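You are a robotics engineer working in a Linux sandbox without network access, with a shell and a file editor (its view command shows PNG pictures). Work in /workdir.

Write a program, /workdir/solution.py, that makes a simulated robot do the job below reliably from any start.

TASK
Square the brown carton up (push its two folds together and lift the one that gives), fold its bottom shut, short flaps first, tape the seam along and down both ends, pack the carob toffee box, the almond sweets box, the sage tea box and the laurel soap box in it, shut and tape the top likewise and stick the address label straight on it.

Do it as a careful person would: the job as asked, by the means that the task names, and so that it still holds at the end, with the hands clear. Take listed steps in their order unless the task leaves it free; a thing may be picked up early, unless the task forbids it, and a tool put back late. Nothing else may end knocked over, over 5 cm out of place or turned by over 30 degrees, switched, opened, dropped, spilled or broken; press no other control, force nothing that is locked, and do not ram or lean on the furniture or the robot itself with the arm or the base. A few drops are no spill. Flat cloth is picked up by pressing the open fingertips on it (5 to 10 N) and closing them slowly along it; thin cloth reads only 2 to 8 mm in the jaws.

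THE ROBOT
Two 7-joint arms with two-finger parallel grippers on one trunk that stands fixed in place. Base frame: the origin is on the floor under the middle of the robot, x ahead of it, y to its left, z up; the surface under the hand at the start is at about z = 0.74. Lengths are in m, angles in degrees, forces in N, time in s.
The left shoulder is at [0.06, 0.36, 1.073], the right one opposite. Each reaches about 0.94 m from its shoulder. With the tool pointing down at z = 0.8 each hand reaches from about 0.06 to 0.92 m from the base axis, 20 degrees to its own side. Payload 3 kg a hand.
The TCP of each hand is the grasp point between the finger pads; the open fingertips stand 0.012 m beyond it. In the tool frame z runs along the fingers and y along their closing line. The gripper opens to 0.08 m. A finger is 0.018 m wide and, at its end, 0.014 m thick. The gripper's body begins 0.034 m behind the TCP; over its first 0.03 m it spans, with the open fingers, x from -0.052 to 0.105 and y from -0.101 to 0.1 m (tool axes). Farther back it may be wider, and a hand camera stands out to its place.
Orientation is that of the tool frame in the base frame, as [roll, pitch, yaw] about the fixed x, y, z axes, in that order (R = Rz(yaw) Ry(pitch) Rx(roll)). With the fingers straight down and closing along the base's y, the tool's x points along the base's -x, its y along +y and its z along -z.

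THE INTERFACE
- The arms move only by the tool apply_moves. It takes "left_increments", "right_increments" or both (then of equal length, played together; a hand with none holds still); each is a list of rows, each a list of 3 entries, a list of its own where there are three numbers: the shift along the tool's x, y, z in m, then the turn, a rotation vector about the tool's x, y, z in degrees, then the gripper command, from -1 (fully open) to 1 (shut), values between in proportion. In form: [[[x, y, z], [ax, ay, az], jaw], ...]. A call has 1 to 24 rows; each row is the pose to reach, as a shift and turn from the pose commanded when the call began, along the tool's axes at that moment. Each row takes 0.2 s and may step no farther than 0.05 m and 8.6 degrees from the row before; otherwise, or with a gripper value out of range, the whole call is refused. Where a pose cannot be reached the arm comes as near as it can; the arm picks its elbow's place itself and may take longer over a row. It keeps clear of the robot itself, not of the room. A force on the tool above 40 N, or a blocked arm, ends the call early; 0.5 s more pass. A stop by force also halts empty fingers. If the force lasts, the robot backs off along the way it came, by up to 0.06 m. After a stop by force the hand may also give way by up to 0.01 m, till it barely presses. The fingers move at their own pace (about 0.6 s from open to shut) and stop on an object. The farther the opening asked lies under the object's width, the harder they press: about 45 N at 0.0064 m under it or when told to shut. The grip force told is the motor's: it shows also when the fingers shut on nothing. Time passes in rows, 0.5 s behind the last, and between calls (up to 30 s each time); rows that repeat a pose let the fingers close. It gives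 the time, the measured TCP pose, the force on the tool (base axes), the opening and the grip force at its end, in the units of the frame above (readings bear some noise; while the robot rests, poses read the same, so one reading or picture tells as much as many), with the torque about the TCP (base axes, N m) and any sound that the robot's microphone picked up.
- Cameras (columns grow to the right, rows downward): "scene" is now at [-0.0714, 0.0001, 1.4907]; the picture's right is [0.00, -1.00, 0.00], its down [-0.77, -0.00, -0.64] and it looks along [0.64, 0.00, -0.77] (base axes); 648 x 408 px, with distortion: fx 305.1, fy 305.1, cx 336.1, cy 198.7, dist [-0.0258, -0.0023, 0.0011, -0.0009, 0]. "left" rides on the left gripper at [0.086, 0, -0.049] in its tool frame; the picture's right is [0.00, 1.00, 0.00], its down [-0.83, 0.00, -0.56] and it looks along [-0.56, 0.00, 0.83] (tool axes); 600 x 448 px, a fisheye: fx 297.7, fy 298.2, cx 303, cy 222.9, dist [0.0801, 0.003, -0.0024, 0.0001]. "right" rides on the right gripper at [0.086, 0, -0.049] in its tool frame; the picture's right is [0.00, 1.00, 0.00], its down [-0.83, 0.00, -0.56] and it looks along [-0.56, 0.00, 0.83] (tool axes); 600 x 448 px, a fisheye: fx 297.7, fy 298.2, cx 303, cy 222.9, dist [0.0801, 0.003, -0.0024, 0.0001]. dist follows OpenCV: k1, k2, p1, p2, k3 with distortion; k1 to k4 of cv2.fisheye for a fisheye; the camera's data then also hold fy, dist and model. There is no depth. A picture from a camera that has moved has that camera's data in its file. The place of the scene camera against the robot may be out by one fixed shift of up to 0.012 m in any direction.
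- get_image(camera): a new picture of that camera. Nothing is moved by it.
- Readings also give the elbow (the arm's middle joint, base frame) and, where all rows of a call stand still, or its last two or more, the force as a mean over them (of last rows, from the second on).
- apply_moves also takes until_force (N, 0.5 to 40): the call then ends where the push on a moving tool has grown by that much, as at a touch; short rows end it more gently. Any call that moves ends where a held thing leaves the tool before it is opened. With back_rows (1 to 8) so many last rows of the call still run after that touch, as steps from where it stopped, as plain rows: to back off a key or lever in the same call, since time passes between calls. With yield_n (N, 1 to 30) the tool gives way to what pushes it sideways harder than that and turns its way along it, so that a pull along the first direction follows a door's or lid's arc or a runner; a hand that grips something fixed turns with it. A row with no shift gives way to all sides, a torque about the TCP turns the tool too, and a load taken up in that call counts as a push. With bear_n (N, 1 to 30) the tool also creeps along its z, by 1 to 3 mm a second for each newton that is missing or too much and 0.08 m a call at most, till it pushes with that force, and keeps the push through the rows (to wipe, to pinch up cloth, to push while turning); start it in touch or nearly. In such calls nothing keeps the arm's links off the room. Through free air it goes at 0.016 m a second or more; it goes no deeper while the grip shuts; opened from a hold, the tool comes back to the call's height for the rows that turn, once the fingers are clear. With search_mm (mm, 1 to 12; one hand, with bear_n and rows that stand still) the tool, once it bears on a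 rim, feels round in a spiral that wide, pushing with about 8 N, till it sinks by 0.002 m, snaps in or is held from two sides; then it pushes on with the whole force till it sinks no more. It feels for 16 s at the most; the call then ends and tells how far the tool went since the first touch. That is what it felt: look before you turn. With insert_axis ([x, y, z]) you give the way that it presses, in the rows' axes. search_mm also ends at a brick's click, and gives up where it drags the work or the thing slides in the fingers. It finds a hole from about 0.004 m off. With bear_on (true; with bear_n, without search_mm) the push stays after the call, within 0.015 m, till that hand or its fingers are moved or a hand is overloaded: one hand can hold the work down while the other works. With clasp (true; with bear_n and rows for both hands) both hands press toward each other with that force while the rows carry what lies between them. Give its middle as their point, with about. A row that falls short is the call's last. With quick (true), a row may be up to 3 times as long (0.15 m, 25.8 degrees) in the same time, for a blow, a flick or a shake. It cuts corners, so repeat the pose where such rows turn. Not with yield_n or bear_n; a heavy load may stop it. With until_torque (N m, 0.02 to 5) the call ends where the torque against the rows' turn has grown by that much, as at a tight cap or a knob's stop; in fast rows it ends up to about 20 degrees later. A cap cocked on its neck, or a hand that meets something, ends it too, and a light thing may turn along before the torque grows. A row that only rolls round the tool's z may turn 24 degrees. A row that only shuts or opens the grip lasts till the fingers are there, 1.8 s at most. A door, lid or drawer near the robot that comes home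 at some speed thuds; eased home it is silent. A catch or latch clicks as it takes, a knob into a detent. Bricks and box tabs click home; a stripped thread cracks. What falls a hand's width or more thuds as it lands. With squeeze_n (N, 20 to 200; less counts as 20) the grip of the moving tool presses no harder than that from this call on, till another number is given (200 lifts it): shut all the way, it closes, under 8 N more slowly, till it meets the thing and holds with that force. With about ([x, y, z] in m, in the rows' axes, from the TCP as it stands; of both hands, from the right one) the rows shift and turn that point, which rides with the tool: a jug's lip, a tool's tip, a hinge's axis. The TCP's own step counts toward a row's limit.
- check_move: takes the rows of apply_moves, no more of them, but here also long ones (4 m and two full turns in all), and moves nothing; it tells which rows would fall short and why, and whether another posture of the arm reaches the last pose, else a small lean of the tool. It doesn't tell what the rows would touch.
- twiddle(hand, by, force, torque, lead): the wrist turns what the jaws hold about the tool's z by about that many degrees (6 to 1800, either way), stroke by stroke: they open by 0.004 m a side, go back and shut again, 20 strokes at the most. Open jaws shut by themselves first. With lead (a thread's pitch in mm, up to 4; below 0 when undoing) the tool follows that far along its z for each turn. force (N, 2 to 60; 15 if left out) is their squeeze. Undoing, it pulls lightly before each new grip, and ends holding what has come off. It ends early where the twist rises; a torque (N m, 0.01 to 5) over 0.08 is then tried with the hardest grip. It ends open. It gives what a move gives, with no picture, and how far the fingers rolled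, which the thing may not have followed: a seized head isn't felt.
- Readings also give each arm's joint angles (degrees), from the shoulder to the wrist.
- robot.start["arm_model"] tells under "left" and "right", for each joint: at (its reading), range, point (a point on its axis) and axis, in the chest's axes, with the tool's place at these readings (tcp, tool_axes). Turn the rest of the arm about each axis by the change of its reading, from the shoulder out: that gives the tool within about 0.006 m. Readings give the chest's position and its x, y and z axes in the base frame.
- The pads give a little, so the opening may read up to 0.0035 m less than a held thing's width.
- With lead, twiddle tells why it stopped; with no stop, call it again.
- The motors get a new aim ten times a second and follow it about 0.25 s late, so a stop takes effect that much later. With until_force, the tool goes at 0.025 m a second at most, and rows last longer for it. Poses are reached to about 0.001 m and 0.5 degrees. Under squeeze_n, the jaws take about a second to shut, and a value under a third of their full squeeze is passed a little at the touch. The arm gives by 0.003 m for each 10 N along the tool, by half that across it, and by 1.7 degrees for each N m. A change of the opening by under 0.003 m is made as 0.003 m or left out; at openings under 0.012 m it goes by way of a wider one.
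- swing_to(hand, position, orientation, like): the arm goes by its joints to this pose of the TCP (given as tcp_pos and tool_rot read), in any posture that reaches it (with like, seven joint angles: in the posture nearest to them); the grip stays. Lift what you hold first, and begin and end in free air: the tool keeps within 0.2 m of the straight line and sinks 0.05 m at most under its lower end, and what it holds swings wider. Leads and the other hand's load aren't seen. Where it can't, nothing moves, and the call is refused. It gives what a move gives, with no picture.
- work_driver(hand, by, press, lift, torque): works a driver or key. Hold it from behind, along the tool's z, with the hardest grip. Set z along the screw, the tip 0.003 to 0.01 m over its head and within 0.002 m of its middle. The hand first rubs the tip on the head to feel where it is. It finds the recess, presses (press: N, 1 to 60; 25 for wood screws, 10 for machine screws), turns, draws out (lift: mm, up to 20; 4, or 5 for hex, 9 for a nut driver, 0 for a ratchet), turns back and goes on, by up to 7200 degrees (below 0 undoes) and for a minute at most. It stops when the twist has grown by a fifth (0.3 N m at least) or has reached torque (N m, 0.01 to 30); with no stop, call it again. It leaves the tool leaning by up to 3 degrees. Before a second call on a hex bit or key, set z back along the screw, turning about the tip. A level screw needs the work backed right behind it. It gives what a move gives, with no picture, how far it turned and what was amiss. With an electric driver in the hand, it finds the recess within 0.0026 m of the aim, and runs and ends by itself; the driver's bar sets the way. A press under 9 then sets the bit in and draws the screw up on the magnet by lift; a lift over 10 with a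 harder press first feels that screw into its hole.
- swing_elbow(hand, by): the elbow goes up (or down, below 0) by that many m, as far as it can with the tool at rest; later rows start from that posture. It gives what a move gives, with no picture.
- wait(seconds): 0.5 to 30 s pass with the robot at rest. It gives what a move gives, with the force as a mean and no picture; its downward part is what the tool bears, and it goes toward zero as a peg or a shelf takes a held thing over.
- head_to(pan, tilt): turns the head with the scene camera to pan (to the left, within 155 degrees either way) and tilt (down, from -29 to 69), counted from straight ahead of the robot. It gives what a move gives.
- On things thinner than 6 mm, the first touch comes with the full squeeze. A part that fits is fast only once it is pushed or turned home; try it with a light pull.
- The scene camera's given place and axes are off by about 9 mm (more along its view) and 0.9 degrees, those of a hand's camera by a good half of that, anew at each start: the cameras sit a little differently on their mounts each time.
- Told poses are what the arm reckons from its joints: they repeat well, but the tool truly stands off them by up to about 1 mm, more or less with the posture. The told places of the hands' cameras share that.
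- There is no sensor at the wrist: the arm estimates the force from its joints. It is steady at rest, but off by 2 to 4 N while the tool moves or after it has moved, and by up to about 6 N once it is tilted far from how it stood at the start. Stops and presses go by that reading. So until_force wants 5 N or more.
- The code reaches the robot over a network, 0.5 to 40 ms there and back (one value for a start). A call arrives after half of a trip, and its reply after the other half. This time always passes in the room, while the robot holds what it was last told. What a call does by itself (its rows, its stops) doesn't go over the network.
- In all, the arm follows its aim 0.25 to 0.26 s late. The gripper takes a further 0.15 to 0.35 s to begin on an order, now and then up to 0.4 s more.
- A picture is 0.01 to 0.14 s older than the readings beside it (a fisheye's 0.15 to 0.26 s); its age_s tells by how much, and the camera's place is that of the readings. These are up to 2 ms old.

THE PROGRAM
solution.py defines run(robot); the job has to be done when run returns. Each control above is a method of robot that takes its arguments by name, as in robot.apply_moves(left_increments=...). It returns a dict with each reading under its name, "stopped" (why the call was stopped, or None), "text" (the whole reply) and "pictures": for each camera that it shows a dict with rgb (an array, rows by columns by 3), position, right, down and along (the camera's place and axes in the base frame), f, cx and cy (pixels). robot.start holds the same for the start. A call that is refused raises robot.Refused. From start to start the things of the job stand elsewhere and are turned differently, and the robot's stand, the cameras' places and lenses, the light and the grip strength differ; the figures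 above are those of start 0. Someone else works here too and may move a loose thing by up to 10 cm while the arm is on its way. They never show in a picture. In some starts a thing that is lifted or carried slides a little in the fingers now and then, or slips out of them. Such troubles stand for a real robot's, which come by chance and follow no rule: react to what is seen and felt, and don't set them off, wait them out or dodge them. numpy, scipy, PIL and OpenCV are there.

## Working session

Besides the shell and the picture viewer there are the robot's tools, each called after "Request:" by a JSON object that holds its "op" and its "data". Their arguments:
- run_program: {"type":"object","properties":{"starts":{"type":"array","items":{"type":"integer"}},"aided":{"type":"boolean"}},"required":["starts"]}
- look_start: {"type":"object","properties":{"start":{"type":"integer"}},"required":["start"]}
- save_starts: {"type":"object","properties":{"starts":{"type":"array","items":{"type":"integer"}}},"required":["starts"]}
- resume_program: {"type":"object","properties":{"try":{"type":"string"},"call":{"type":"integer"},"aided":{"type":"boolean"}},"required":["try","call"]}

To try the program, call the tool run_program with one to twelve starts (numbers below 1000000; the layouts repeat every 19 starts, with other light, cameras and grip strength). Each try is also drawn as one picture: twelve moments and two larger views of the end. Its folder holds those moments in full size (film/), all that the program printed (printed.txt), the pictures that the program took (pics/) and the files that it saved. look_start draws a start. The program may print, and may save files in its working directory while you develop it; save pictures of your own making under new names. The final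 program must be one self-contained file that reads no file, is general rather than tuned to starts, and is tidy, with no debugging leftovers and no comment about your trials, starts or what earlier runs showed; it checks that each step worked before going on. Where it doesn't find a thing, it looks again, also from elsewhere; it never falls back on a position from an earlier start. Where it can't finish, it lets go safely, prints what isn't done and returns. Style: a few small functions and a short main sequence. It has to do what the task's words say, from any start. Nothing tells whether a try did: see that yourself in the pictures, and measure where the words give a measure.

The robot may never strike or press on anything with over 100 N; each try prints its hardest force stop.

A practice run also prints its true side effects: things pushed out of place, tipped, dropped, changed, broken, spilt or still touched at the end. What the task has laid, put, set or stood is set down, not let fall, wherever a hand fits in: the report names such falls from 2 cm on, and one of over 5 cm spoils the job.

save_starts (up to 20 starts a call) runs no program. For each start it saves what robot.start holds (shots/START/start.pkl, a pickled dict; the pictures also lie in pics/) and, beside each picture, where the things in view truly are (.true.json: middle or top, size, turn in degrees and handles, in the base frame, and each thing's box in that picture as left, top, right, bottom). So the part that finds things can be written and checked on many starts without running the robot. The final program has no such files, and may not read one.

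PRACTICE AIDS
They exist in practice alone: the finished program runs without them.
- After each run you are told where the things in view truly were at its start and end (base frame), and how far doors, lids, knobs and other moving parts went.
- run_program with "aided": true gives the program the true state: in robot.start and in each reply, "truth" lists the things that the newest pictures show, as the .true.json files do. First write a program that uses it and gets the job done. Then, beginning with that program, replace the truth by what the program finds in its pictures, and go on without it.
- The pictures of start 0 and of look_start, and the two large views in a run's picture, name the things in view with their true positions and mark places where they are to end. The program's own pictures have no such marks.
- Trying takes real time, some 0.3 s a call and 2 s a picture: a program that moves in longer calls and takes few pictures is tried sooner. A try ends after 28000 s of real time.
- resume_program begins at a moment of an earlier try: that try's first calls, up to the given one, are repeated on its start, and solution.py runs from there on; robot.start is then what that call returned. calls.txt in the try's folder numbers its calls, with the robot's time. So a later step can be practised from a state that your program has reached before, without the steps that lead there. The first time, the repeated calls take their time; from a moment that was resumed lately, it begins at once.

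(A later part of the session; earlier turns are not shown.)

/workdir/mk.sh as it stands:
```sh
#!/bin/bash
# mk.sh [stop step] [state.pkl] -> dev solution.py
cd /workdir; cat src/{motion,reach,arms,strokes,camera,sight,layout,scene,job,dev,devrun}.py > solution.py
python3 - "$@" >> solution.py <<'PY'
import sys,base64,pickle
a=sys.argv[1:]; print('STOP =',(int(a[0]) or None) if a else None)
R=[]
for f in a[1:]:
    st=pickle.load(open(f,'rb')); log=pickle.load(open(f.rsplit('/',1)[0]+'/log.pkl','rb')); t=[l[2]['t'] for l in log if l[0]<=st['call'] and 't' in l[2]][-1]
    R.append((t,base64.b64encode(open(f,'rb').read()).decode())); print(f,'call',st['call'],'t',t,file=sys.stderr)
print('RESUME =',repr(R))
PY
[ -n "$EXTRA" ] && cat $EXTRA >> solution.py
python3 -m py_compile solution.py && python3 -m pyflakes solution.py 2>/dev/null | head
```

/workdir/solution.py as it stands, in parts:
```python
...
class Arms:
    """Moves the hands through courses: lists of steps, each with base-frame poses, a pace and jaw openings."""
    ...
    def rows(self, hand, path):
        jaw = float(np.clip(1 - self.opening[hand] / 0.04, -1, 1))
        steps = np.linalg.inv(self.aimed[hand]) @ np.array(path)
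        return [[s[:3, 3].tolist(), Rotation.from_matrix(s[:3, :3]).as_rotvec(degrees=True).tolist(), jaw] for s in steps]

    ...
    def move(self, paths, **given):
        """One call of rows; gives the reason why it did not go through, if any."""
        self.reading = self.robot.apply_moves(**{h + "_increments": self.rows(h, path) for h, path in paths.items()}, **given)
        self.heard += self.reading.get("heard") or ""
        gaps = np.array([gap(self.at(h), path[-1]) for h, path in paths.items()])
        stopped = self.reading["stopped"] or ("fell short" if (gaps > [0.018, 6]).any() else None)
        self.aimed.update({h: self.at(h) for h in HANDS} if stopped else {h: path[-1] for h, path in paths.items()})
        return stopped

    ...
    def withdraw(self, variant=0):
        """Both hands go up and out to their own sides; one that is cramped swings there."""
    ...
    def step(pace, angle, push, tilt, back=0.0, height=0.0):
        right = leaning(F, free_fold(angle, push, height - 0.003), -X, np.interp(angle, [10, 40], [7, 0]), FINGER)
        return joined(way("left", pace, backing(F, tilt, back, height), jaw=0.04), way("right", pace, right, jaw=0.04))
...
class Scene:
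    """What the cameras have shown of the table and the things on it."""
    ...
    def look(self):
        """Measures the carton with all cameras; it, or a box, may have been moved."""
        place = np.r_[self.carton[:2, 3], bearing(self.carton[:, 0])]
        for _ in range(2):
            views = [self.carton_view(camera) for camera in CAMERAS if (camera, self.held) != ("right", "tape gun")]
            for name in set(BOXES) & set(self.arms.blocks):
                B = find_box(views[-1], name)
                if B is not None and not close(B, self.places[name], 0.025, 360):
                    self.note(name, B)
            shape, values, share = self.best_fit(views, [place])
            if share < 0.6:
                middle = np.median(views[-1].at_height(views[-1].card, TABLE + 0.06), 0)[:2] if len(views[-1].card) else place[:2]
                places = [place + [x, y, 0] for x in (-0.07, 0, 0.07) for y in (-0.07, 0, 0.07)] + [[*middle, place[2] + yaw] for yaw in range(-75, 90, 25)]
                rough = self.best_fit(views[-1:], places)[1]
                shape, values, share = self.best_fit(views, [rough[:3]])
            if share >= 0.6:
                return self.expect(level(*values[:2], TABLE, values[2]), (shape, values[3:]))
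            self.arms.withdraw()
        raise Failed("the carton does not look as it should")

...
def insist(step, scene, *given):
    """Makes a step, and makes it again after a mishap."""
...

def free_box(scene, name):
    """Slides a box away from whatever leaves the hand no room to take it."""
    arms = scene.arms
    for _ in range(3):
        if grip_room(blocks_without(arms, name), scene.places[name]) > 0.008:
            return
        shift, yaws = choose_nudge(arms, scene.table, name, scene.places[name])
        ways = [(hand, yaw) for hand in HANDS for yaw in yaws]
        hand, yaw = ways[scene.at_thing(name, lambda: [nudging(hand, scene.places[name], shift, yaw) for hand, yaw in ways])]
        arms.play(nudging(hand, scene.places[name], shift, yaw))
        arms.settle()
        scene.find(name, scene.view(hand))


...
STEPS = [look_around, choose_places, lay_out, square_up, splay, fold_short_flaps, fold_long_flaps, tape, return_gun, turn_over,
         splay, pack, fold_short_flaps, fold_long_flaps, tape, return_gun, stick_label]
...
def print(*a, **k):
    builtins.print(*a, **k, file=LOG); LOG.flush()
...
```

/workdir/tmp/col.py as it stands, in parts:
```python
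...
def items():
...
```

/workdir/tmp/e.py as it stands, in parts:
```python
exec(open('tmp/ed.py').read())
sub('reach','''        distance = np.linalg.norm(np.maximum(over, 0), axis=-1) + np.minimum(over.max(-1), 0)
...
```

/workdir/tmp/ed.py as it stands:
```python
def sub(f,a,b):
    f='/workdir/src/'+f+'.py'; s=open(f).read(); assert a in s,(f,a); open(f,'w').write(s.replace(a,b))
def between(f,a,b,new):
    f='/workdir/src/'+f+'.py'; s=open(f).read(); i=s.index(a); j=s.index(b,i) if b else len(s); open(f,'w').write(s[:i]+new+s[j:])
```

```bash
cd /workdir && cat src/camera.py src/reach.py src/dev.py; cat tmp/cl.sh; cat tmp/lib.py
```

```text
CAMERAS = (*HANDS, "scene")
HUES = [("table", 0, 0), ("grey", 0.15, 0.08), ("grey", 0.07, 0.2), ("grey", 0.2, -0.04), ("card", 0.36, -0.2), ("orange", 0.54, -0.62),
        ("red", 1.1, 0.02), ("red", 0.8, 0.03), ("carob toffee box", 0.57, -0.28), ("almond sweets box", 0.75, 0.25),
        ("laurel soap box", -0.27, 0.42), ("sage tea box", -0.1, -0.45)]


def nudge(values):
    return pose(values[:3], Rotation.from_rotvec(values[3:]).as_matrix())


class View:
    """A picture with its camera; colours are told by how they differ from the table's green."""

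    def __init__(self, shot, camera, mount=np.eye(4)):
        axes = np.column_stack([shot["right"], shot["down"], shot["along"]])
        self.camera = camera
        self.told = pose(shot["position"], Rotation.from_matrix(axes).as_matrix())
        self.pose = self.told @ mount
        self.lens = np.array([[shot["f"], 0, shot["cx"]], [0, shot.get("fy", shot["f"]), shot["cy"]], [0, 0, 1]], float)
        self.dist = np.array(shot.get("dist", [0] * 5), float)
        self.model = cv2.fisheye if shot.get("model") == "fisheye" else cv2
        self.rgb = cv2.GaussianBlur(np.asarray(shot["rgb"], np.float32), (0, 0), 0.6)
        logs = np.log(self.rgb + 8)
        hue = logs[..., ::2] - logs[..., 1:2]
        green = (hue.sum(-1) < -0.15) & (hue[..., 0] < 0.04) & (hue[..., 1] < 0.06)
        self.green = np.median(logs[green], 0) if green.any() else logs.mean((0, 1))
        self.light = (logs - self.green).min(-1)
        hue = hue - (self.green[::2] - self.green[1])
        self.kinds = np.argmin([np.hypot(hue[..., 0] - r, hue[..., 1] - b) for _, r, b in HUES], 0)
        self.card = self.outline(hue)

    def mask(self, *names):
        return np.array([name in names for name, _, _ in HUES], np.uint8)[self.kinds]

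    def pixels(self, points):
        local = (np.asarray(points, float) - self.pose[:3, 3]) @ self.pose[:3, :3]
        local[..., 2] = np.maximum(local[..., 2], 0.45 * np.linalg.norm(local[..., :2], axis=-1))
        flat = self.model.projectPoints(local.reshape(-1, 1, 3), np.zeros(3), np.zeros(3), self.lens, self.dist)[0]
        return flat.reshape(*local.shape[:-1], 2).astype(np.float32)

    def rays(self, pixels):
        """Directions of pixels in the camera's axes."""
        flat = self.model.undistortPoints(np.asarray(pixels, float).reshape(-1, 1, 2), self.lens, self.dist).reshape(-1, 2)
        rays = np.column_stack([flat, np.ones(len(flat))])
        return rays / np.linalg.norm(rays, axis=1, keepdims=True)

    def at_height(self, rays, z):
        """Where rays meet a level plane."""
        rays, eye = rays @ self.pose[:3, :3].T, self.pose[:3, 3]
        return eye + rays * ((z - eye[2]) / np.minimum(rays[:, 2:], -0.05))

    def sample(self, image, points):
        """Values of an image at points of the base frame; 0 where they are out of view."""
        px = np.atleast_3d(self.pixels(points).T).T
        return cv2.remap(image, px, None, cv2.INTER_NEAREST).reshape(np.shape(points)[:-1])

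    def outline(self, hue):
        """Rays, finer than a pixel, along which the table meets card."""
        table = cv2.medianBlur(self.mask("table"), 3)
        rows, columns = np.nonzero(table > cv2.erode(table, np.ones((3, 3))))
        soft = cv2.GaussianBlur(table.astype(np.float32), (0, 0), 2)
        normal = np.column_stack([g[rows, columns] for g in np.gradient(soft)[::-1]])
        normal /= np.linalg.norm(normal, axis=1, keepdims=True) + 1e-9
        px = (np.column_stack([columns, rows])[:, None] + np.linspace(-5, 3, 17)[:, None] * normal[:, None]).astype(np.float32)[:30000]
        others = np.exp(self.green + [[0.36, 0, -0.2], [0.15, 0, 0.08]]) - 8
        across = np.cross(*others).astype(np.float32)
        profile = cv2.remap(self.rgb @ across / (across @ (np.exp(self.green) - 8)), px, None, cv2.INTER_LINEAR)[:, 4:]
        level = profile[:, -2:].mean(1, keepdims=True)
        within = cv2.remap(hue, px[:, :4], None, cv2.INTER_LINEAR).mean(1)
        good = (np.hypot(*(within - [0.31, -0.15]).T) < 0.108) & (level[:, 0] > 0.4) & (profile[:, 0] < 0.3 * level[:, 0])
        share = np.clip(profile / np.maximum(level, 0.1), -0.2, 1.2).sum(1, keepdims=True)
        found = (px[:, -1] + normal[:30000] * (0.25 - 0.5 * share))[good]
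        return self.rays(found[::1 + len(found) // 400]) if len(found) else np.zeros((0, 3))

    def blobs(self, mask, z):
        """Level pose, length and width of each whole patch of a mask, taken to lie at a height."""
        found = []
        for rim in cv2.findContours(mask, cv2.RETR_EXTERNAL, cv2.CHAIN_APPROX_NONE)[0]:
            if len(rim) < 20 or rim.min() < 2 or (rim.max(0) > np.array(mask.shape[::-1]) - 3).any():
                continue
            m = cv2.moments(cv2.convexHull((self.at_height(self.rays(rim), z)[:, :2] * 1000).astype(np.float32)))
            if m["m00"] > 200:
                spreads, axes = np.linalg.eigh(np.array([[m["mu20"], m["mu11"]], [m["mu11"], m["mu02"]]]) / m["m00"])
                middle = np.array([m["m10"], m["m01"]]) / m["m00"] / 1000
                found.append((level(*middle, z, bearing(axes[:, 1])), *(0.004 * np.sqrt(np.abs(spreads[::-1])))))
        return found


def silhouette_misses(solids, eye, rays):
    """By how many pixels each ray passes outside a set of convex solids."""
    rays, misses = rays @ eye[:3, :3].T, []
    for corners in solids - eye[:3, 3]:
        flat = corners[:, :2] / np.maximum(-corners[:, 2:], 0.01)
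        ring = corners[cv2.convexHull(flat.astype(np.float32), returnPoints=False)[:, 0]]
        normals = np.cross(ring, np.roll(ring, -1, 0))
        misses.append((rays @ (normals / np.linalg.norm(normals, axis=1, keepdims=True)).T).max(1))
    return 300 * np.min(misses, 0)


def fit(misses, guess, spread, scales=(12, 3, 1)):
    """Values near a guess that make most misses small."""
    values = np.array(guess, float)
    for scale in scales:
        for _ in range(5):
            now = misses(values)
            slopes = np.column_stack([(misses(values + 0.01 * s) - now) / 0.01 for s in np.diag(spread)])
            weighted = slopes.T / (scale ** 2 + now ** 2) / 4
            values -= spread * np.linalg.solve(weighted @ slopes + np.eye(len(values)), weighted @ now + (values - guess) / spread)
    return values


ON_FLAPS, ON_END, ON_BOTTOM = 0.862, 0.844, 0.7875
BOTTOM_RIM, TOP_RIM = ON_FLAPS + HIGH / 2, ON_BOTTOM + HIGH / 2
CORNERS = np.array([[i, j, k] for i in (0, 1) for j in (0, 1) for k in (0, 1)])


def panels(T, square, upper=(0, 0, 0, 0), lower=0):
    """Corners of the carton's walls and flaps, about the middle of its tube; flaps count from the side -y on, leftward."""
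    sides = np.array([0.2 * X, 0.15 * turn(Z, square) @ X])
    start, solids = -sides.sum(0) / 2, []
    for k, side in enumerate([*sides, *-sides]):
        along, half = unit(side), 0.0455 - 0.004 * (k % 2)
        out = np.array([along[1], -along[0], 0])
        solids.append(start - 0.001 * along - half * Z + CORNERS @ [side + 0.002 * along, CARD * out, 2 * half * Z])
        for up, angle in ((Z, np.radians(upper[k])), (-Z, np.radians(lower))):
            way, face = up * np.cos(angle) - out * np.sin(angle), out * np.cos(angle) + up * np.sin(angle)
            solids.append(start + 0.002 * along + half * up + CORNERS @ [side - 0.004 * along, CARD * face, (FLAP + 0.0015) * way])
        start = start + side
    return np.array(solids) @ T[:3, :3].T + T[:3, 3]


def lying(x, y, yaw, square):
    """The carton's panels while it lies on a long wall, whose middle and heading are given."""
    middle = 0.075 * np.array([np.cos(np.radians(square)), 0, np.sin(np.radians(square))])
    return panels(level(x, y, TABLE + CARD, yaw) @ pose(middle, turn(X, 90)), square)


def standing(z, lower, x, y, yaw, square, *upper):
    """The carton's panels while its middle is at a height and its lower flaps are at an angle."""
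    return panels(level(x, y, z, yaw), square, upper, lower)


def on_end(x, y, yaw):
    return panels(level(x, y, ON_END, yaw) @ pose([0, 0, 0], turn(Y, -90)), 90, (90,) * 4)


def clearance(balls, blocks):
    """Least distance of balls (x, y, z, radius along the last axis) from blocks (pose, half sizes)."""
    least = np.full(balls.shape[:-2], 1.0)
    for place, half in blocks:
        over = np.abs((balls[..., :3] - place[:3, 3]) @ place[:3, :3]) - half
        distance = np.sqrt(np.maximum(over, 0) ** 2 @ np.ones(3)) + np.minimum(reduce(np.maximum, np.moveaxis(over, -1, 0)), 0)
        least = np.minimum(least, (distance - balls[..., 3]).min(-1))
    return least


def apart(one, other):
    """Least distance between two sets of balls."""
    one, other = one.astype(np.float32), np.swapaxes(other, -1, -2).astype(np.float32)
    distance = np.sqrt(sum((one[..., :, k:k + 1] - other[..., k:k + 1, :]) ** 2 for k in range(3)))
    return (distance - one[..., :, 3:] - other[..., 3:, :]).min((-1, -2))


HAND_BALLS = np.array([[0, y, -0.058, 0.03] for y in (-0.072, -0.025, 0.025, 0.072)]
                      + [[0, -0.072, -0.085, 0.03], [0, 0.072, -0.085, 0.03], [0, -0.07, -0.13, 0.028],
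                         [-0.032, 0, -0.061, 0.025], [0.094, 0, -0.064, 0.023], [0, -0.03, -0.008, 0.02], [0, 0.03, -0.008, 0.02]])
WRIST_BALLS = np.array([[0, 0, -0.24, 0.052], [0, 0, -0.185, 0.05], [0, 0, -0.13, 0.047]])
ROOM = [(pose([0.6, 0, TABLE - 0.1]), np.array([0.4, 1.0, 0.1])), (pose([-0.15, 0, 1.0]), np.array([0.1, 0.15, 0.6]))]


def carried(balls, p, R):
    """Balls given in the tool's frame, for many tool poses."""
    centres = p[:, None] + balls[:, :3] @ R.transpose(0, 2, 1)
    return np.concatenate([centres, np.broadcast_to(balls[:, 3:], (len(p), len(balls), 1))], -1)


class Linkage:
    """Kinematics of one arm, for many postures at once."""

    def __init__(self, start, hand):
        model = start["arm_model"][hand]
        chest = pose(start["chest position"], np.array(start["chest axes"]).T)
        self.zero = np.array(model["at"], float)
        self.limits = np.array(model["range"], float).T
        self.axes = np.array([unit(chest[:3, :3] @ a) for a in model["axis"]])
        self.points = np.array(model["point"]) @ chest[:3, :3].T + chest[:3, 3]
        self.tool = chest @ pose(model["tcp"], Rotation.from_matrix(np.array(model["tool_axes"]).T).as_matrix())
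        self.cross = np.array([np.cross(np.eye(3), a) for a in self.axes])
        self.side = SIDE[hand]
        self.column = (pose(self.points[1] - 0.19 * Z), np.array([0.07, 0.07, 0.15]))
        self.load = HAND_BALLS

    def forward(self, q):
        """Tool position, tool rotation, and each joint's axis and point."""
        angle = np.radians(q - self.zero)[..., None, None]
        spins = np.eye(3) + np.sin(angle) * self.cross + (1 - np.cos(angle)) * (self.cross @ self.cross)
        R, t, axes, points = np.tile(np.eye(3), (len(q), 1, 1)), np.zeros((len(q), 3)), [], []
        for i in range(7):
            axes.append(R @ self.axes[i])
            points.append(R @ self.points[i] + t)
            R = R @ spins[:, i]
            t = points[-1] - R @ self.points[i]
        return R @ self.tool[:3, 3] + t, R @ self.tool[:3, :3], np.stack(axes, 1), np.stack(points, 1)

    def toward(self, q, T, rounds):
        """Least joint motion toward a tool pose, as the arm makes it; also what is left of the way."""
        for _ in range(rounds):
            p, R, axes, points = self.forward(q)
            miss = np.hstack([T[:3, 3] - p, Rotation.from_matrix(T[:3, :3] @ R.transpose(0, 2, 1)).as_rotvec()])
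            J = np.concatenate([np.cross(axes, p[:, None] - points), axes], 2)
            step = J @ np.linalg.solve(J.transpose(0, 2, 1) @ J + 1e-4 * np.eye(6), miss[..., None])
            step = np.degrees(step[..., 0])
            q = np.clip(q + step * np.minimum(1, 15 / (np.abs(step).max(1, keepdims=True) + 1e-9)), *self.limits)
        return q, np.linalg.norm(miss * [1, 1, 1, 0.2, 0.2, 0.2], axis=1)

    def balls(self, q):
        """Balls that wrap the arm (the first 13), the hand and its load."""
        p, R, axes, points = self.forward(q.reshape(-1, 7))
        shoulder, elbow, wrist = points[:, 1], points[:, 3], points[:, 4]
        bulge = 0.065 * self.side * axes[:, 5]
        parts = [(shoulder + s * axes[:, 1], 0.07) for s in (-0.07, 0.07)] + [(shoulder + s * (elbow - shoulder), 0.08) for s in (0.33, 0.67, 1)]
        parts += [(elbow + s * (wrist - elbow), 0.065) for s in (0.25, 0.5, 1)]
        parts += [(elbow + s * (wrist - elbow) + bulge, 0.07) for s in (0.75, 1)]
        arm = np.stack([np.column_stack([c, np.full(len(p), r)]) for c, r in parts], 1)
        return np.concatenate([arm, carried(np.vstack([WRIST_BALLS, self.load]), p, R)], 1).reshape(*q.shape[:-1], -1, 4)

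    def clear(self, q, blocks):
        """Mark for the room left around postures: above 0 is safe, 1 is ample."""
        balls = self.balls(q)
        arm, hand = balls[..., :13, :], balls[..., 13:, :]
        return np.min([clearance(arm, ROOM + blocks) / 0.04, clearance(hand, blocks + [self.column]) / 0.02, apart(arm[..., :5, :], hand) / 0.03], 0)

    def follow(self, q, path, blocks):
        """Postures at a path's poses from each first posture, and a mark for each."""
        track, mark = [q], np.ones(len(q))
        for A, B in zip(path, path[1:]):
            distance, angle = gap(A, B)
            count = int(np.ceil(max(distance / 0.03, angle / 6) - 1e-3))
            for i in range(count):
                before, T = q, blend(A, B, (i + 1) / count)
                q, miss = self.toward(q, T, 3)
                late = (miss > 0.0005) & (mark > 0)
                if late.any():
                    q[late], miss[late] = self.toward(q[late], T, 4)
                room = np.minimum(q - self.limits[0], self.limits[1] - q).min(1)
                mark = np.min([mark, (room - 1) / 15, 1 - miss / 0.002, self.clear(q, blocks), 2 - np.abs(q - before).max(1) / 18], 0)
            track.append(q)
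        return np.stack(track, 1), mark

    def postures(self, T, count=150):
        """Postures of all kinds that put the tool at a pose."""
        low, high = [-100, -50, -100, 60, -160, 0, -205], [100, 70, 100, 165, 160, 130, 115]
        q, miss = self.toward(np.random.default_rng(0).uniform(low, high, (count, 7)), T, 30)
        q = q[(miss <= max(0.001, miss.min())) & ((np.abs(q[:, 2]) < 120) | (miss == miss.min()))]
        return q[np.unique(np.round(q / [20, 999, 20, 999, 60, 999, 90]), axis=0, return_index=True)[1]]

    def raised(self, T):
        """The pose above another from which a swing cannot bring the hand or its load down on anything."""
        wide = (np.linalg.norm(self.load[:, :2], axis=1) + self.load[:, 3]).max()
        out = (T[:3, 3] - 0.2 * T[:3, 2] - self.points[1]) * (X + Y)
        return shifted(T, max(0.0, 1.02 + wide - T[2, 3]) * Z + np.clip(np.linalg.norm(out), 0.33, 0.67) * unit(out) - out)

    def options(self, now, here, path, blocks, passed, anew):
        """Ways to the start of a path (straight, overhead, then swings) and tracks along it, with marks and costs."""
        first = path[0]
        up, over = self.raised(here), self.raised(first)
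        ways, marks = self.follow(now[None], [here] + leg(here, first, 14), blocks)
        costs = np.zeros(1)
        if anew:
            rise, risen = self.follow(now[None], [here] + leg(here, up, 3), blocks)
            high, mark = self.follow(rise[:, -1], [up] + leg(up, over, 8) + leg(over, first, 3), blocks)
            q = self.postures(first)
            down, lowered = self.follow(q, [first] + leg(first, over, 3), blocks)
            across = rise[0, -1] + np.linspace(0, 1, 9)[1:-1, None] * (down[:, -1:] - rise[0, -1])
            swung = np.concatenate([np.repeat(rise, len(q), 0), across, down[:, ::-1]], 1)
            ways, marks = np.vstack([ways, np.hstack([rise, high[:, 1:]]), swung]), np.r_[marks, np.minimum(np.r_[mark, lowered], risen)]
            costs = np.r_[0, 0.03, 0.12 + 0.0003 * np.abs(q - now).sum(1)]
        tracks, followed = self.follow(ways[:, -1], path, blocks)
        marks = np.min([marks, followed, self.clear(ways[:, 1:], blocks + passed).min(1)], 0)
        elbows = self.forward(tracks.reshape(-1, 7))[3][:, 3, 2].reshape(len(tracks), -1)
        return ways, tracks, marks, costs + 0.001 * np.abs(tracks[:, 0, 2]) + 3 * np.maximum(0, 1.22 - elbows.min(1))

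# ---------------- dev helpers ----------------
import pickle, time
np.set_printoptions(precision=4, suppress=True, linewidth=200)
import builtins
LOG = open('log.txt', 'w')
def print(*a, **k):
    builtins.print(*a, **k, file=LOG); LOG.flush()
class Spy:
    def __init__(s, robot):
        s.r = robot; s.start = robot.start; s.Refused = robot.Refused; s.n = 0; s.truth = {}; s.log = []; s.verbose = True
        s.take(robot.start)
        s.first = robot.start if 'arm_model' in robot.start else MODEL
    def take(s, o):
        s.fresh = {t['name'].replace('brown carton ', ''): t for t in o.get('truth', [])}
        s.truth.update(s.fresh)
    def __getattr__(s, name):
        def call(**k):
            try: o = getattr(s.r, name)(**k)
            except s.Refused as e: print('  REFUSED', str(e)[:330]); raise
            s.n += 1; s.take(o)
            s.log.append((s.n, name, {a: b for a, b in o.items() if a not in ('pictures', 'text')}))
            if s.verbose and 't' in o:
                hs = [h for h in HANDS if h + '_increments' in k or k.get('hand') == h] or HANDS
                f = lambda v, d=3: '[' + ' '.join(f'{x:.{d}f}' for x in v) + ']'
                extra = [l for l in o['text'].split('\n') if not l.startswith(('t:', 'left_', 'right_', 'chest', 'head', 'left joints', 'right joints', 'stops so far'))]
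                extra = [l[:130] for l in extra]
                print(f"#{s.n} {o['t']:.0f}s {name[:5]}", *[f"{h[0].upper()}{f(o[h+'_tcp_pos'])} F{f(o[h+'_force'],1)} w{o[h+'_gripper_width']*1000:.0f}" + (f" q{f(o[h+'_joint angles'],0)}" if s.verbose > 1 else '') for h in hs], s.angles(), *extra)
            elif s.verbose and name == 'get_image':
                print(f"#{s.n} pic {k['camera']}", s.angles())
            return o
        return call
    def angles(s):
        return ' '.join(''.join(w[0] for w in n.split()[:2]) + f"{t['now']:.1f}" for n, t in sorted(s.fresh.items()) if 'now' in t)
    def show(s, *names):
        for n, t in s.fresh.items():
            if any(m in n for m in names): print('   ', {a: b for a, b in t.items() if a != 'box'})
    def save(s):
        pickle.dump(s.log, open('log.pkl', 'wb'))

def run(robot):
    spy = Spy(robot)
    try:
        main(spy)
    except Exception:
        import traceback; print(traceback.format_exc()); builtins.print(traceback.format_exc()[-600:])
    spy.save()
    print('END', spy.n)

CAM = np.array([[0, 1, 0], [-.8266, 0, -.5628], [-.5628, 0, .8266]]).T
def eye_pose(cam, target, right):
    cam = np.array(cam, float); al = unit(np.array(target) - cam)
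    r = unit(np.array(right, float) - al * np.dot(right, al)); R = np.array([r, np.cross(al, r), al]).T @ CAM.T
    u, _, vt = np.linalg.svd(R); R = u @ vt
    return pose(cam - R @ np.array([.086, 0, -.049]), R)

MODEL={'arm_model': {'left': {'at': [6.88, 0.76, 2.13, 116.18, -0.03, 63.05, 9.04], 'range': [[-164.0, 164.0], [-99.0, 99.0], [-164.0, 164.0], [6.0, 174.0], [-164.0, 164.0], [-33.0, 179.0], [-209.0, 119.0]], 'point': [[0.06, 0.36, 0.0], [0.06, 0.36, 0.0], [0.0642, 0.3595, 0.316], [0.1456, 0.3466, 0.3149], [0.5207, 0.287, 0.2144], [0.5207, 0.287, 0.2144], [0.6076, 0.2732, 0.1075]], 'axis': [[0.0, 0.0, -1.0], [0.1198, 0.9928, 0.0], [-0.0132, 0.0016, -0.9999], [0.1567, 0.9876, -0.0005], [-0.8804, 0.1399, 0.4531], [0.157, 0.9876, 0.0], [-0.0002, 0.0001, 1.0]], 'slides': [False, False, False, False, False, False, False], 'tcp': [0.6076, 0.2732, 0.0075], 'tool_axes': [[-1.0, -0.0002, -0.0002], [-0.0002, 1.0, -0.0001], [0.0002, -0.0001, -1.0]]}, 'right': {'at': [10.23, -3.97, 4.94, 135.65, 0.46, 48.3, 14.88], 'range': [[-164.0, 164.0], [-99.0, 99.0], [-164.0, 164.0], [6.0, 174.0], [-164.0, 164.0], [-33.0, 179.0], [-209.0, 119.0]], 'point': [[0.06, -0.36, 0.0], [0.06, -0.36, 0.0], [0.0385, -0.3639, 0.3152], [0.1179, -0.3423, 0.3209], [0.4479, -0.2542, 0.1271], [0.4479, -0.2542, 0.1271], [0.533, -0.2316, 0.0201]], 'axis': [[0.0, 0.0, 1.0], [-0.1775, 0.9841, 0.0], [-0.0682, -0.0123, 0.9976], [-0.2614, 0.9652, -0.006], [0.7218, 0.1913, -0.6652], [-0.2563, 0.9666, 0.0], [0.0001, 0.0, -1.0]], 'slides': [False, False, False, False, False, False, False], 'tcp': [0.533, -0.2316, -0.0799], 'tool_axes': [[-1.0, 0.0005, -0.0001], [0.0005, 1.0, 0.0], [0.0001, 0.0, -1.0]]}}, 'chest position': [-0.0001, 0.0001, 1.073], 'chest axes': [[1.0, 0.0004, 0.0], [-0.0004, 1.0, 0.0], [0.0, 0.0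, 1.0]]}
#!/bin/bash
# clean log lines
sed -E 's/ (bb|fb|lb|rb|bw|rw|[bflr]t)-?[0-9.]+//g; s/ apply//; s/0\.([0-9]{3})/.\1/g' | grep -vE '^#[0-9]+ (pic|[0-9]+s (wait|head_))' | cut -c1-${1:-170}
import json,glob,pickle,sys,os
exec(open('/workdir/src/motion.py').read()); exec(open('/workdir/src/reach.py').read()); exec(open('/workdir/src/camera.py').read()); exec(open('/workdir/src/arms.py').read())
np.set_printoptions(precision=4,suppress=True,linewidth=180)
def shot(png):
    d=json.load(open(png[:-4]+'.json')); d['rgb']=cv2.imread(png)[:,:,::-1].copy(); return d
def view(png): return View(shot(png),png[:-4].split('_')[-1])
def ortho(v,o,ex,ey,xr,yr,res=.0005,grid=.02):
    xs=np.arange(xr[0],xr[1],res); ys=np.arange(yr[1],yr[0],-res)
    P=np.asarray(o)+xs[None,:,None]*np.asarray(ex)+ys[:,None,None]*np.asarray(ey)
    im=cv2.remap(v.rgb,v.pixels(P),None,cv2.INTER_LINEAR).astype(np.uint8)[:,:,::-1].copy()
    if grid:
        ov=im.copy()
        for g in np.arange(np.ceil(xr[0]/grid),xr[1]/grid):
            c=int(round((g*grid-xr[0])/res)); cv2.line(ov,(c,0),(c,im.shape[0]),(255,255,0),1); cv2.putText(im,'%d'%round(g*grid*1000),(c+2,10),0,.35,(0,255,255),1);cv2.putText(ov,'%d'%round(g*grid*1000),(c+2,10),0,.35,(0,255,255),1)
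        for g in np.arange(np.ceil(yr[0]/grid),yr[1]/grid):
            c=int(round((yr[1]-g*grid)/res)); cv2.line(ov,(0,c),(im.shape[1],c),(255,255,0),1); cv2.putText(im,'%d'%round(g*grid*1000),(2,c-2),0,.35,(0,255,255),1);cv2.putText(ov,'%d'%round(g*grid*1000),(2,c-2),0,.35,(0,255,255),1)
        im=cv2.addWeighted(im,.75,ov,.25,0)
    return im
def lastrun(): return sorted(glob.glob('/workdir/runs/*'))[-1]
def runpics(d=None,pat=''): return [f for f in sorted(glob.glob((d or lastrun())+'/pics/*'+pat+'.png')) if '/000_' not in f]
exec(open('/workdir/src/strokes.py').read())

S0=pickle.load(open('/workdir/shots/2/start.pkl','rb'))
class Dry:
    def __init__(s): s.start=S0
    def wait(s,**k): return dict(S0)
def dry(ql=None,qr=None):
    a=Arms(Dry())
    for h,q in (('left',ql),('right',qr)):
        if q is not None:
            a.reading[h+'_joint angles']=list(q); p,R=a.links[h].forward(np.array(q,float)[None])[:2]; a.aimed[h]=pose(p[0],R[0])
    return a
def leaflet(x,y,yaw=0): return (pose([x,y,.74],turn(Z,yaw))@pose([.068,0,.133],turn(Y,27)),np.array([.003,.21,.15]))
def from_run(run,n):
    log=pickle.load(open(glob.glob('/workdir/runs/%03d_*'%run)[0]+'/log.pkl','rb')); o=[l for l in log if l[0]<=n and 't' in l[2]][-1][2]
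    return dry(o['left_joint angles'],o['right_joint angles'])
def trace(a,h,steps,q=None):
    L=a.links[h]; q=(a.joints(h) if q is None else np.array(q,float))[None]
    p,R=L.forward(q)[:2]; last=pose(p[0],R[0])
    for st in steps:
        if h in st:
            t,m=L.follow(q,[last,st[h]],[]); q=t[:,-1]; last=st[h]; print(h,last[:3,3].round(3),q[0].round(),m.round(2))
exec(open('/workdir/src/sight.py').read()); exec(open('/workdir/src/layout.py').read())
def truth(n):
    T={}
    for c in ('scene','left','right'):
        t=json.load(open(f'/workdir/shots/{n}/pics/000_{c}.true.json')); t=t if isinstance(t,list) else t.get('things',t); T.update({x['name']:x for x in t})
    return T
def err(P,t,off=0,mod=360):
    if P is None: return 'NONE'
    if t is None: return '?%.2f,%.2f,%d'%(*P[:2,3],bearing(P[:,0]))
    return '%d,%d,%d'%(*np.round((P[:2,3]-t['centre'][:2])*1000),round((bearing(P[:,0])-t['yaw']-off+mod/2)%mod-mod/2))
def parts(L,q,path,blocks=()):
    out=[]; k=0
    for k,(A,B) in enumerate(zip(path,path[1:])):
        d,an=gap(A,B); c=int(np.ceil(max(d/.03,an/6)))
        for i in range(c):
            b=q; q,miss=L.toward(q,blend(A,B,(i+1)/c),3); bl=L.balls(q); arm,hand=bl[:,:13],bl[:,13:]
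            out.append((k+1,np.column_stack([(np.minimum(q-L.limits[0],L.limits[1]-q)-1)/15,1-miss/.002,clearance(arm,ROOM+list(blocks))/.04,clearance(hand,list(blocks)+[L.column])/.02,apart(arm[:,:5],hand)/.03,2-np.abs(q-b).max(1)/18]),q))
    return out
NM=['j1','j2','j3','j4','j5','j6','j7','miss','room','hand','self','jump']
def why(L,path,blocks=(),count=400):
    q=L.postures(path[0],count)
    if not len(q): return -9,'none'
    o=parts(L,q,path,blocks); M=np.array([x[1] for x in o]); best=M.min((0,2)).argmax(); m=M[:,best]; t,c=np.unravel_index(m.argmin(),m.shape)
    return max(m.min(),-9),'%s@%d'%(NM[c],o[t][0])
def duo(a,steps,blocks=(),count=300):
    """best joint mark ignoring the approach, with the reason"""
    res={}
    for h,L in a.links.items():
        path=[[s[h] for s in steps if h in s][0]]
        for s in steps: path.append(s.get(h,path[-1]))
        q=L.postures(path[0],count)
        if not len(q): return -9,h[0]+':none'
        tr,m=L.follow(q,path,list(blocks)); k=np.argsort(-m)[:20]
        if m.max()<0: w=why(L,path,blocks,count); return w[0],h[0]+':'+w[1]
        res[h]=(L.balls(tr[k]),m[k],tr[k],path)
    l,r=res['left'],res['right']; D=apart(l[0][:,None],r[0][None]); B=(D.min(-1)+.01)/.04
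    M=np.minimum(np.minimum.outer(l[1],r[1]),B); i,j=np.unravel_index(M.argmax(),M.shape)
    if B[i,j]<=M[i,j]:
        t=D[i,j].argmin(); d=np.linalg.norm(l[0][i,t,:,None,:3]-r[0][j,t,None,:,:3],axis=-1)-l[0][i,t,:,None,3]-r[0][j,t,None,:,3]
        return M[i,j],'b@%d:%d-%d'%(t,*np.unravel_index(d.argmin(),d.shape))
    h,k=('left',i) if l[1][i]<r[1][j] else ('right',j)
    o=parts(a.links[h],res[h][2][k,:1],res[h][3],blocks); Mm=np.array([x[1][0] for x in o]); t,c=np.unravel_index(Mm.argmin(),Mm.shape)
    return M[i,j],'%s:%s@%d'%(h[0],NM[c],o[t][0])
def restore(run,k,call=None):
    st=pickle.load(open(f'/workdir/runs/{run}/state{k:02d}.pkl','rb')); log=pickle.load(open(f'/workdir/runs/{run}/log.pkl','rb'))
    o=[l for l in log if l[0]<=(call or st['call']) and 't' in l[2]][-1][2]
    class D:
        start=st['first']
        def wait(s,**k): return dict(o)
    a=Arms(D()); a.blocks=st['blocks']; return a,st['scene']
def blame(a,steps,touched=('carton',)):
    for name,bl in a.blocks.items():
        if name not in touched:
            c=float(clearance(swept(steps),bl))
            if c<.03: print('  near',name,round(c,3))
    print('  duo',duo(a,steps,blocks_without(a,*touched)))
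def pics(run):
    d='/workdir/runs/'+run; log=pickle.load(open(d+'/log.pkl','rb')); ns=[l[0] for l in log if l[1]=='get_image']; return dict(zip(ns,runpics(d)[-len(ns):]))
```

```bash
cd /workdir && cat > src/main.py <<'EOF'


def run(robot):
    scene = Scene(Arms(robot))
    to_do = list(STEPS)
    try:
        while to_do:
            insist(to_do[0], scene)
            to_do.pop(0)
    except GivenUp:
        print("Not done:", ", ".join(step.__name__.replace("_", " ") for step in to_do))
    finish(scene)
EOF
cat > tmp/e1.py <<'EOF'
exec(open('tmp/ed.py').read())
sub('job','''def free_box(scene, name):''','''def finish(scene):
    try:
        insist(let_go, scene)
    except GivenUp:
        print("The hands could not be cleared.")


def free_box(scene, name):''')
sub('arms','''        self.reading = self.robot.apply_moves(**{h + "_increments": self.rows(h, path) for h, path in paths.items()}, **given)
''','''        try:
            self.reading = self.robot.apply_moves(**{h + "_increments": self.rows(h, path) for h, path in paths.items()}, **given)
        except self.robot.Refused as refusal:
            return str(refusal)
''')
sub('devrun',"        arms.withdraw()\n    except Exception as e:","        finish(scene)\n    except Exception as e:")
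EOF
python3 tmp/e1.py
cat > mkfinal.sh <<'EOF'
#!/bin/bash
cd /workdir; cat src/{motion,reach,arms,strokes,camera,sight,layout,scene,job,main}.py > solution.py
python3 -m py_compile solution.py && python3 -m pyflakes solution.py | head; wc solution.py
EOF
chmod +x mkfinal.sh; ./mkfinal.sh; ./mk.sh 0
```

```text
 1764 11426 89261 solution.py
python3.13: No module named pyflakes
```

Request:
{"op": "run_program", "data": {"starts": [3,14,8,19,21,23,24,26,29,32,36,31], "aided": true}}

```text
start 3: the program ran to its end; ended at 1173 s after 755 calls; force stops 0; side effects: pp label is still touched; picture: runs/081_start3/film.png
truly, at the start (base frame, m): brown carton middle [0.405, -0.175, 0.742], turned -90.0 degrees; carob toffee box middle [0.282, -0.033, 0.756], turned -5.0 degrees; brown carton inside top [0.365, -0.175, 0.818], turned -90.0 degrees; almond sweets box middle [0.29, 0.152, 0.758], turned -76.0 degrees; sage tea box middle [0.442, 0.012, 0.76], turned -52.0 degrees; laurel soap box middle [0.468, 0.212, 0.755], turned -92.0 degrees; address label middle [0.535, 0.08, 0.815], turned -90.0 degrees; brown carton back wall middle [0.405, -0.325, 0.751], turned to 178.0 degrees (shut 90.0, open 0.0); brown carton back top flap middle [0.489, -0.325, 0.751], turned to 0.0 degrees (shut 90.0, open 0.0); brown carton back bottom flap middle [0.321, -0.325, 0.751], turned to 0.0 degrees (shut 90.0, open 0.0); label feeder middle [0.561, 0.08, 0.777], turned -90.0 degrees; brown carton front top flap middle [0.489, -0.175, 0.742], turned to 0.0 degrees (shut 90.0, open 0.0); brown carton left wall middle [0.405, -0.15, 0.748], turned to 2.0 degrees (shut 90.0, open 0.0); brown carton left top flap middle [0.485, -0.15, 0.748], turned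 to 0.0 degrees (shut 90.0, open 0.0); brown carton front bottom flap middle [0.321, -0.175, 0.742], turned to 0.0 degrees (shut 90.0, open 0.0); brown carton left bottom flap middle [0.325, -0.15, 0.748], turned to 0.0 degrees (shut 90.0, open 0.0)
truly, at the end (base frame, m): brown carton middle [0.382, -0.16, 0.787], turned 42.0 degrees; address label middle [0.528, 0.22, 1.126], turned -90.0 degrees; label feeder middle [0.561, 0.08, 0.777], turned -90.0 degrees
truly, parts that move: brown carton back wall turns from 90 (shut) to 0 (open) degrees: 178 at the start, 46 to 178 on the way, 92.6 at the end; brown carton back top flap turns from 90 (shut) to 0 (open) degrees: 0 at the start, -64.4 to 90.3 on the way, 90.3 at the end; brown carton back bottom flap turns from 90 (shut) to 0 (open) degrees: 0 at the start, -45.7 to 90.3 on the way, 90 at the end; brown carton front top flap turns from 90 (shut) to 0 (open) degrees: 0 at the start, -63.3 to 90.3 on the way, 90.3 at the end; brown carton left wall turns from 90 (shut) to 0 (open) degrees: 2 at the start, 2 to 134 on the way, 87.4 at the end; brown carton left top flap turns from 90 (shut) to 0 (open) degrees: 0 at the start, 0 to 92.6 on the way, 90 at the end; brown carton front bottom flap turns from 90 (shut) to 0 (open) degrees: 0 at the start, -45.2 to 90.3 on the way, 90 at the end; brown carton left bottom flap turns from 90 (shut) to 0 (open) degrees: 0 at the start, 0 to 107.7 on the way, 89.7 at the end
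in stick_label GivenUp() ['the carob toffee box is not in the hand', 'a move was stopped (stopped in row 3 (left hand): the held t', 'the arms find no way to their next place', 'the arms find no way to their next place', 'the arms find no way to their next place', 'the arms find no way to their next place']

start 14: the program ran to its end; ended at 1150 s after 746 calls; force stops 0; side effects: pp label is still touched; picture: runs/081_start14/film.png
truly, at the start (base frame, m): brown carton middle [0.35, -0.18, 0.742], turned -91.0 degrees; carob toffee box middle [0.302, -0.003, 0.756], turned 175.0 degrees; brown carton inside top [0.31, -0.179, 0.818], turned -91.0 degrees; almond sweets box middle [0.3, 0.11, 0.758], turned 141.0 degrees; sage tea box middle [0.419, -0.008, 0.76], turned -133.0 degrees; laurel soap box middle [0.436, 0.149, 0.755], turned -95.0 degrees; address label middle [0.547, 0.091, 0.815], turned -108.0 degrees; leaflet middle [0.674, -0.242, 0.873], turned -102.0 degrees; label feeder middle [0.571, 0.083, 0.777], turned -108.0 degrees; brown carton back top flap middle [0.433, -0.33, 0.751], turned to 0.0 degrees (shut 90.0, open 0.0); brown carton front top flap middle [0.434, -0.18, 0.742], turned to 0.0 degrees (shut 90.0, open 0.0); brown carton back wall middle [0.349, -0.329, 0.751], turned to 178.0 degrees (shut 90.0, open 0.0); brown carton left top flap middle [0.43, -0.155, 0.748], turned to 0.0 degrees (shut 90.0, open 0.0); brown carton left wall middle [0.35, -0.154, 0.748], turned to 2.0 degrees (shut 90.0, open 0.0); red tape gun middle [0.473, -0.645, 0.769], turned 10.0 degrees; brown carton back bottom flap middle [0.265, -0.329, 0.751], turned to 0.0 degrees (shut 90.0, open 0.0)
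truly, at the end (base frame, m): brown carton middle [0.28, -0.07, 0.787], turned 60.0 degrees; address label middle [0.56, 0.282, 1.098], turned -107.0 degrees; label feeder middle [0.571, 0.083, 0.777], turned -108.0 degrees
truly, parts that move: brown carton back top flap turns from 90 (shut) to 0 (open) degrees: 0 at the start, -72.7 to 90.3 on the way, 90.3 at the end; brown carton front top flap turns from 90 (shut) to 0 (open) degrees: 0 at the start, -68.9 to 90.3 on the way, 90.3 at the end; brown carton back wall turns from 90 (shut) to 0 (open) degrees: 178 at the start, 46.1 to 178 on the way, 92.6 at the end; brown carton left top flap turns from 90 (shut) to 0 (open) degrees: 0 at the start, 0 to 92 on the way, 90 at the end; brown carton left wall turns from 90 (shut) to 0 (open) degrees: 2 at the start, 2 to 133.9 on the way, 87.4 at the end; brown carton back bottom flap turns from 90 (shut) to 0 (open) degrees: 0 at the start, -45.7 to 90.3 on the way, 90 at the end; brown carton front bottom flap turns from 90 (shut) to 0 (open) degrees: 0 at the start, -44.9 to 90.3 on the way, 90.1 at the end; brown carton left bottom flap turns from 90 (shut) to 0 (open) degrees: 0 at the start, 0 to 107.8 on the way, 89.7 at the end
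in stick_label GivenUp() ['the almond sweets box is not in the hand', 'the arms find no way to their next place', 'the arms find no way to their next place', 'the arms find no way to their next place', 'the arms find no way to their next place']

start 8: the program ran to its end; ended at 1019 s after 642 calls; force stops 0; side effects: none; picture: runs/081_start8/film.png
truly, at the start (base frame, m): brown carton middle [0.485, -0.14, 0.742], turned -119.0 degrees; carob toffee box middle [0.36, 0.062, 0.756], turned -75.0 degrees; brown carton inside top [0.451, -0.121, 0.818], turned -119.0 degrees; almond sweets box middle [0.424, 0.171, 0.758], turned 0.0 degrees; sage tea box middle [0.429, 0.303, 0.76], turned -130.0 degrees; laurel soap box middle [0.499, 0.069, 0.755], turned -133.0 degrees; address label middle [0.605, 0.061, 0.815], turned -87.0 degrees; brown carton left top flap middle [0.567, -0.157, 0.748], turned to 0.0 degrees (shut 90.0, open 0.0); brown carton front top flap middle [0.558, -0.181, 0.742], turned to 0.0 degrees (shut 90.0, open 0.0); brown carton left wall middle [0.497, -0.118, 0.748], turned to 2.0 degrees (shut 90.0, open 0.0); brown carton back top flap middle [0.485, -0.312, 0.751], turned to 0.0 degrees (shut 90.0, open 0.0); brown carton back wall middle [0.412, -0.271, 0.751], turned to 178.0 degrees (shut 90.0, open 0.0); leaflet middle [0.81, -0.104, 0.873], turned -91.0 degrees; brown carton left bottom flap middle [0.428, -0.079, 0.748], turned to 0.0 degrees (shut 90.0, open 0.0); brown carton front bottom flap middle [0.412, -0.099, 0.742], turned to 0.0 degrees (shut 90.0, open 0.0); brown carton back bottom flap middle [0.339, -0.23, 0.751], turned to 0.0 degrees (shut 90.0, open 0.0)
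truly, at the end (base frame, m): brown carton middle [0.375, -0.13, 0.787], turned 44.0 degrees; address label middle [0.459, -0.206, 0.835], turned 135.0 degrees; brown carton back top flap middle [0.46, -0.208, 0.833], turned to 90.3 degrees (shut 90.0, open 0.0); brown carton left top flap middle [0.384, -0.226, 0.829], turned to 90.0 degrees (shut 90.0, open 0.0); brown carton back wall middle [0.487, -0.235, 0.787], turned to 92.6 degrees (shut 90.0, open 0.0); red tape gun middle [0.544, -0.534, 0.769], turned -3.0 degrees; brown carton right top flap middle [0.478, -0.139, 0.829], turned to 90.0 degrees (shut 90.0, open 0.0); brown carton front top flap middle [0.402, -0.157, 0.833], turned to 90.3 degrees (shut 90.0, open 0.0); brown carton left wall middle [0.358, -0.254, 0.787], turned to 87.4 degrees (shut 90.0, open 0.0)
truly, parts that move: brown carton left top flap turns from 90 (shut) to 0 (open) degrees: 0 at the start, 0 to 90.9 on the way, 90 at the end; brown carton front top flap turns from 90 (shut) to 0 (open) degrees: 0 at the start, -61.6 to 90.3 on the way, 90.3 at the end; brown carton left wall turns from 90 (shut) to 0 (open) degrees: 2 at the start, 2 to 133.1 on the way, 87.4 at the end; brown carton back top flap turns from 90 (shut) to 0 (open) degrees: 0 at the start, -65.8 to 90.3 on the way, 90.3 at the end; brown carton back wall turns from 90 (shut) to 0 (open) degrees: 178 at the start, 46.9 to 178 on the way, 92.6 at the end; brown carton left bottom flap turns from 90 (shut) to 0 (open) degrees: 0 at the start, -0.5 to 107.5 on the way, 89.7 at the end; brown carton front bottom flap turns from 90 (shut) to 0 (open) degrees: 0 at the start, -44.8 to 90.3 on the way, 90.1 at the end; brown carton back bottom flap turns from 90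 (shut) to 0 (open) degrees: 0 at the start, -45 to 90.3 on the way, 90 at the end
DONE []

start 19: the program ran to its end; ended at 1095 s after 694 calls; force stops 0; side effects: none; picture: runs/081_start19/film.png
truly, at the start (base frame, m): brown carton middle [0.557, -0.233, 0.742], turned -113.0 degrees; carob toffee box middle [0.452, -0.058, 0.756], turned -88.0 degrees; brown carton inside top [0.52, -0.218, 0.818], turned -113.0 degrees; almond sweets box middle [0.396, 0.173, 0.758], turned 113.0 degrees; sage tea box middle [0.393, 0.041, 0.76], turned 93.0 degrees; laurel soap box middle [0.5, 0.209, 0.755], turned 101.0 degrees; address label middle [0.648, 0.0, 0.815], turned -116.0 degrees; brown carton back bottom flap middle [0.421, -0.339, 0.751], turned to 0.0 degrees (shut 90.0, open 0.0); label feeder middle [0.671, -0.011, 0.777], turned -116.0 degrees; brown carton front bottom flap middle [0.48, -0.2, 0.742], turned to 0.0 degrees (shut 90.0, open 0.0); brown carton left bottom flap middle [0.493, -0.179, 0.748], turned to 0.0 degrees (shut 90.0, open 0.0); brown carton back wall middle [0.499, -0.371, 0.751], turned to 178.0 degrees (shut 90.0, open 0.0); brown carton right bottom flap middle [0.415, -0.363, 0.744], turned to -0.0 degrees (shut 90.0, open 0.0); brown carton left wall middle [0.567, -0.21, 0.748], turned to 2.0 degrees (shut 90.0, open 0.0); brown carton back top flap middle [0.576, -0.404, 0.751], turned to 0.0 degrees (shut 90.0, open 0.0); brown carton left top flap middle [0.64, -0.241, 0.748], turned to 0.0 degrees (shut 90.0, open 0.0)
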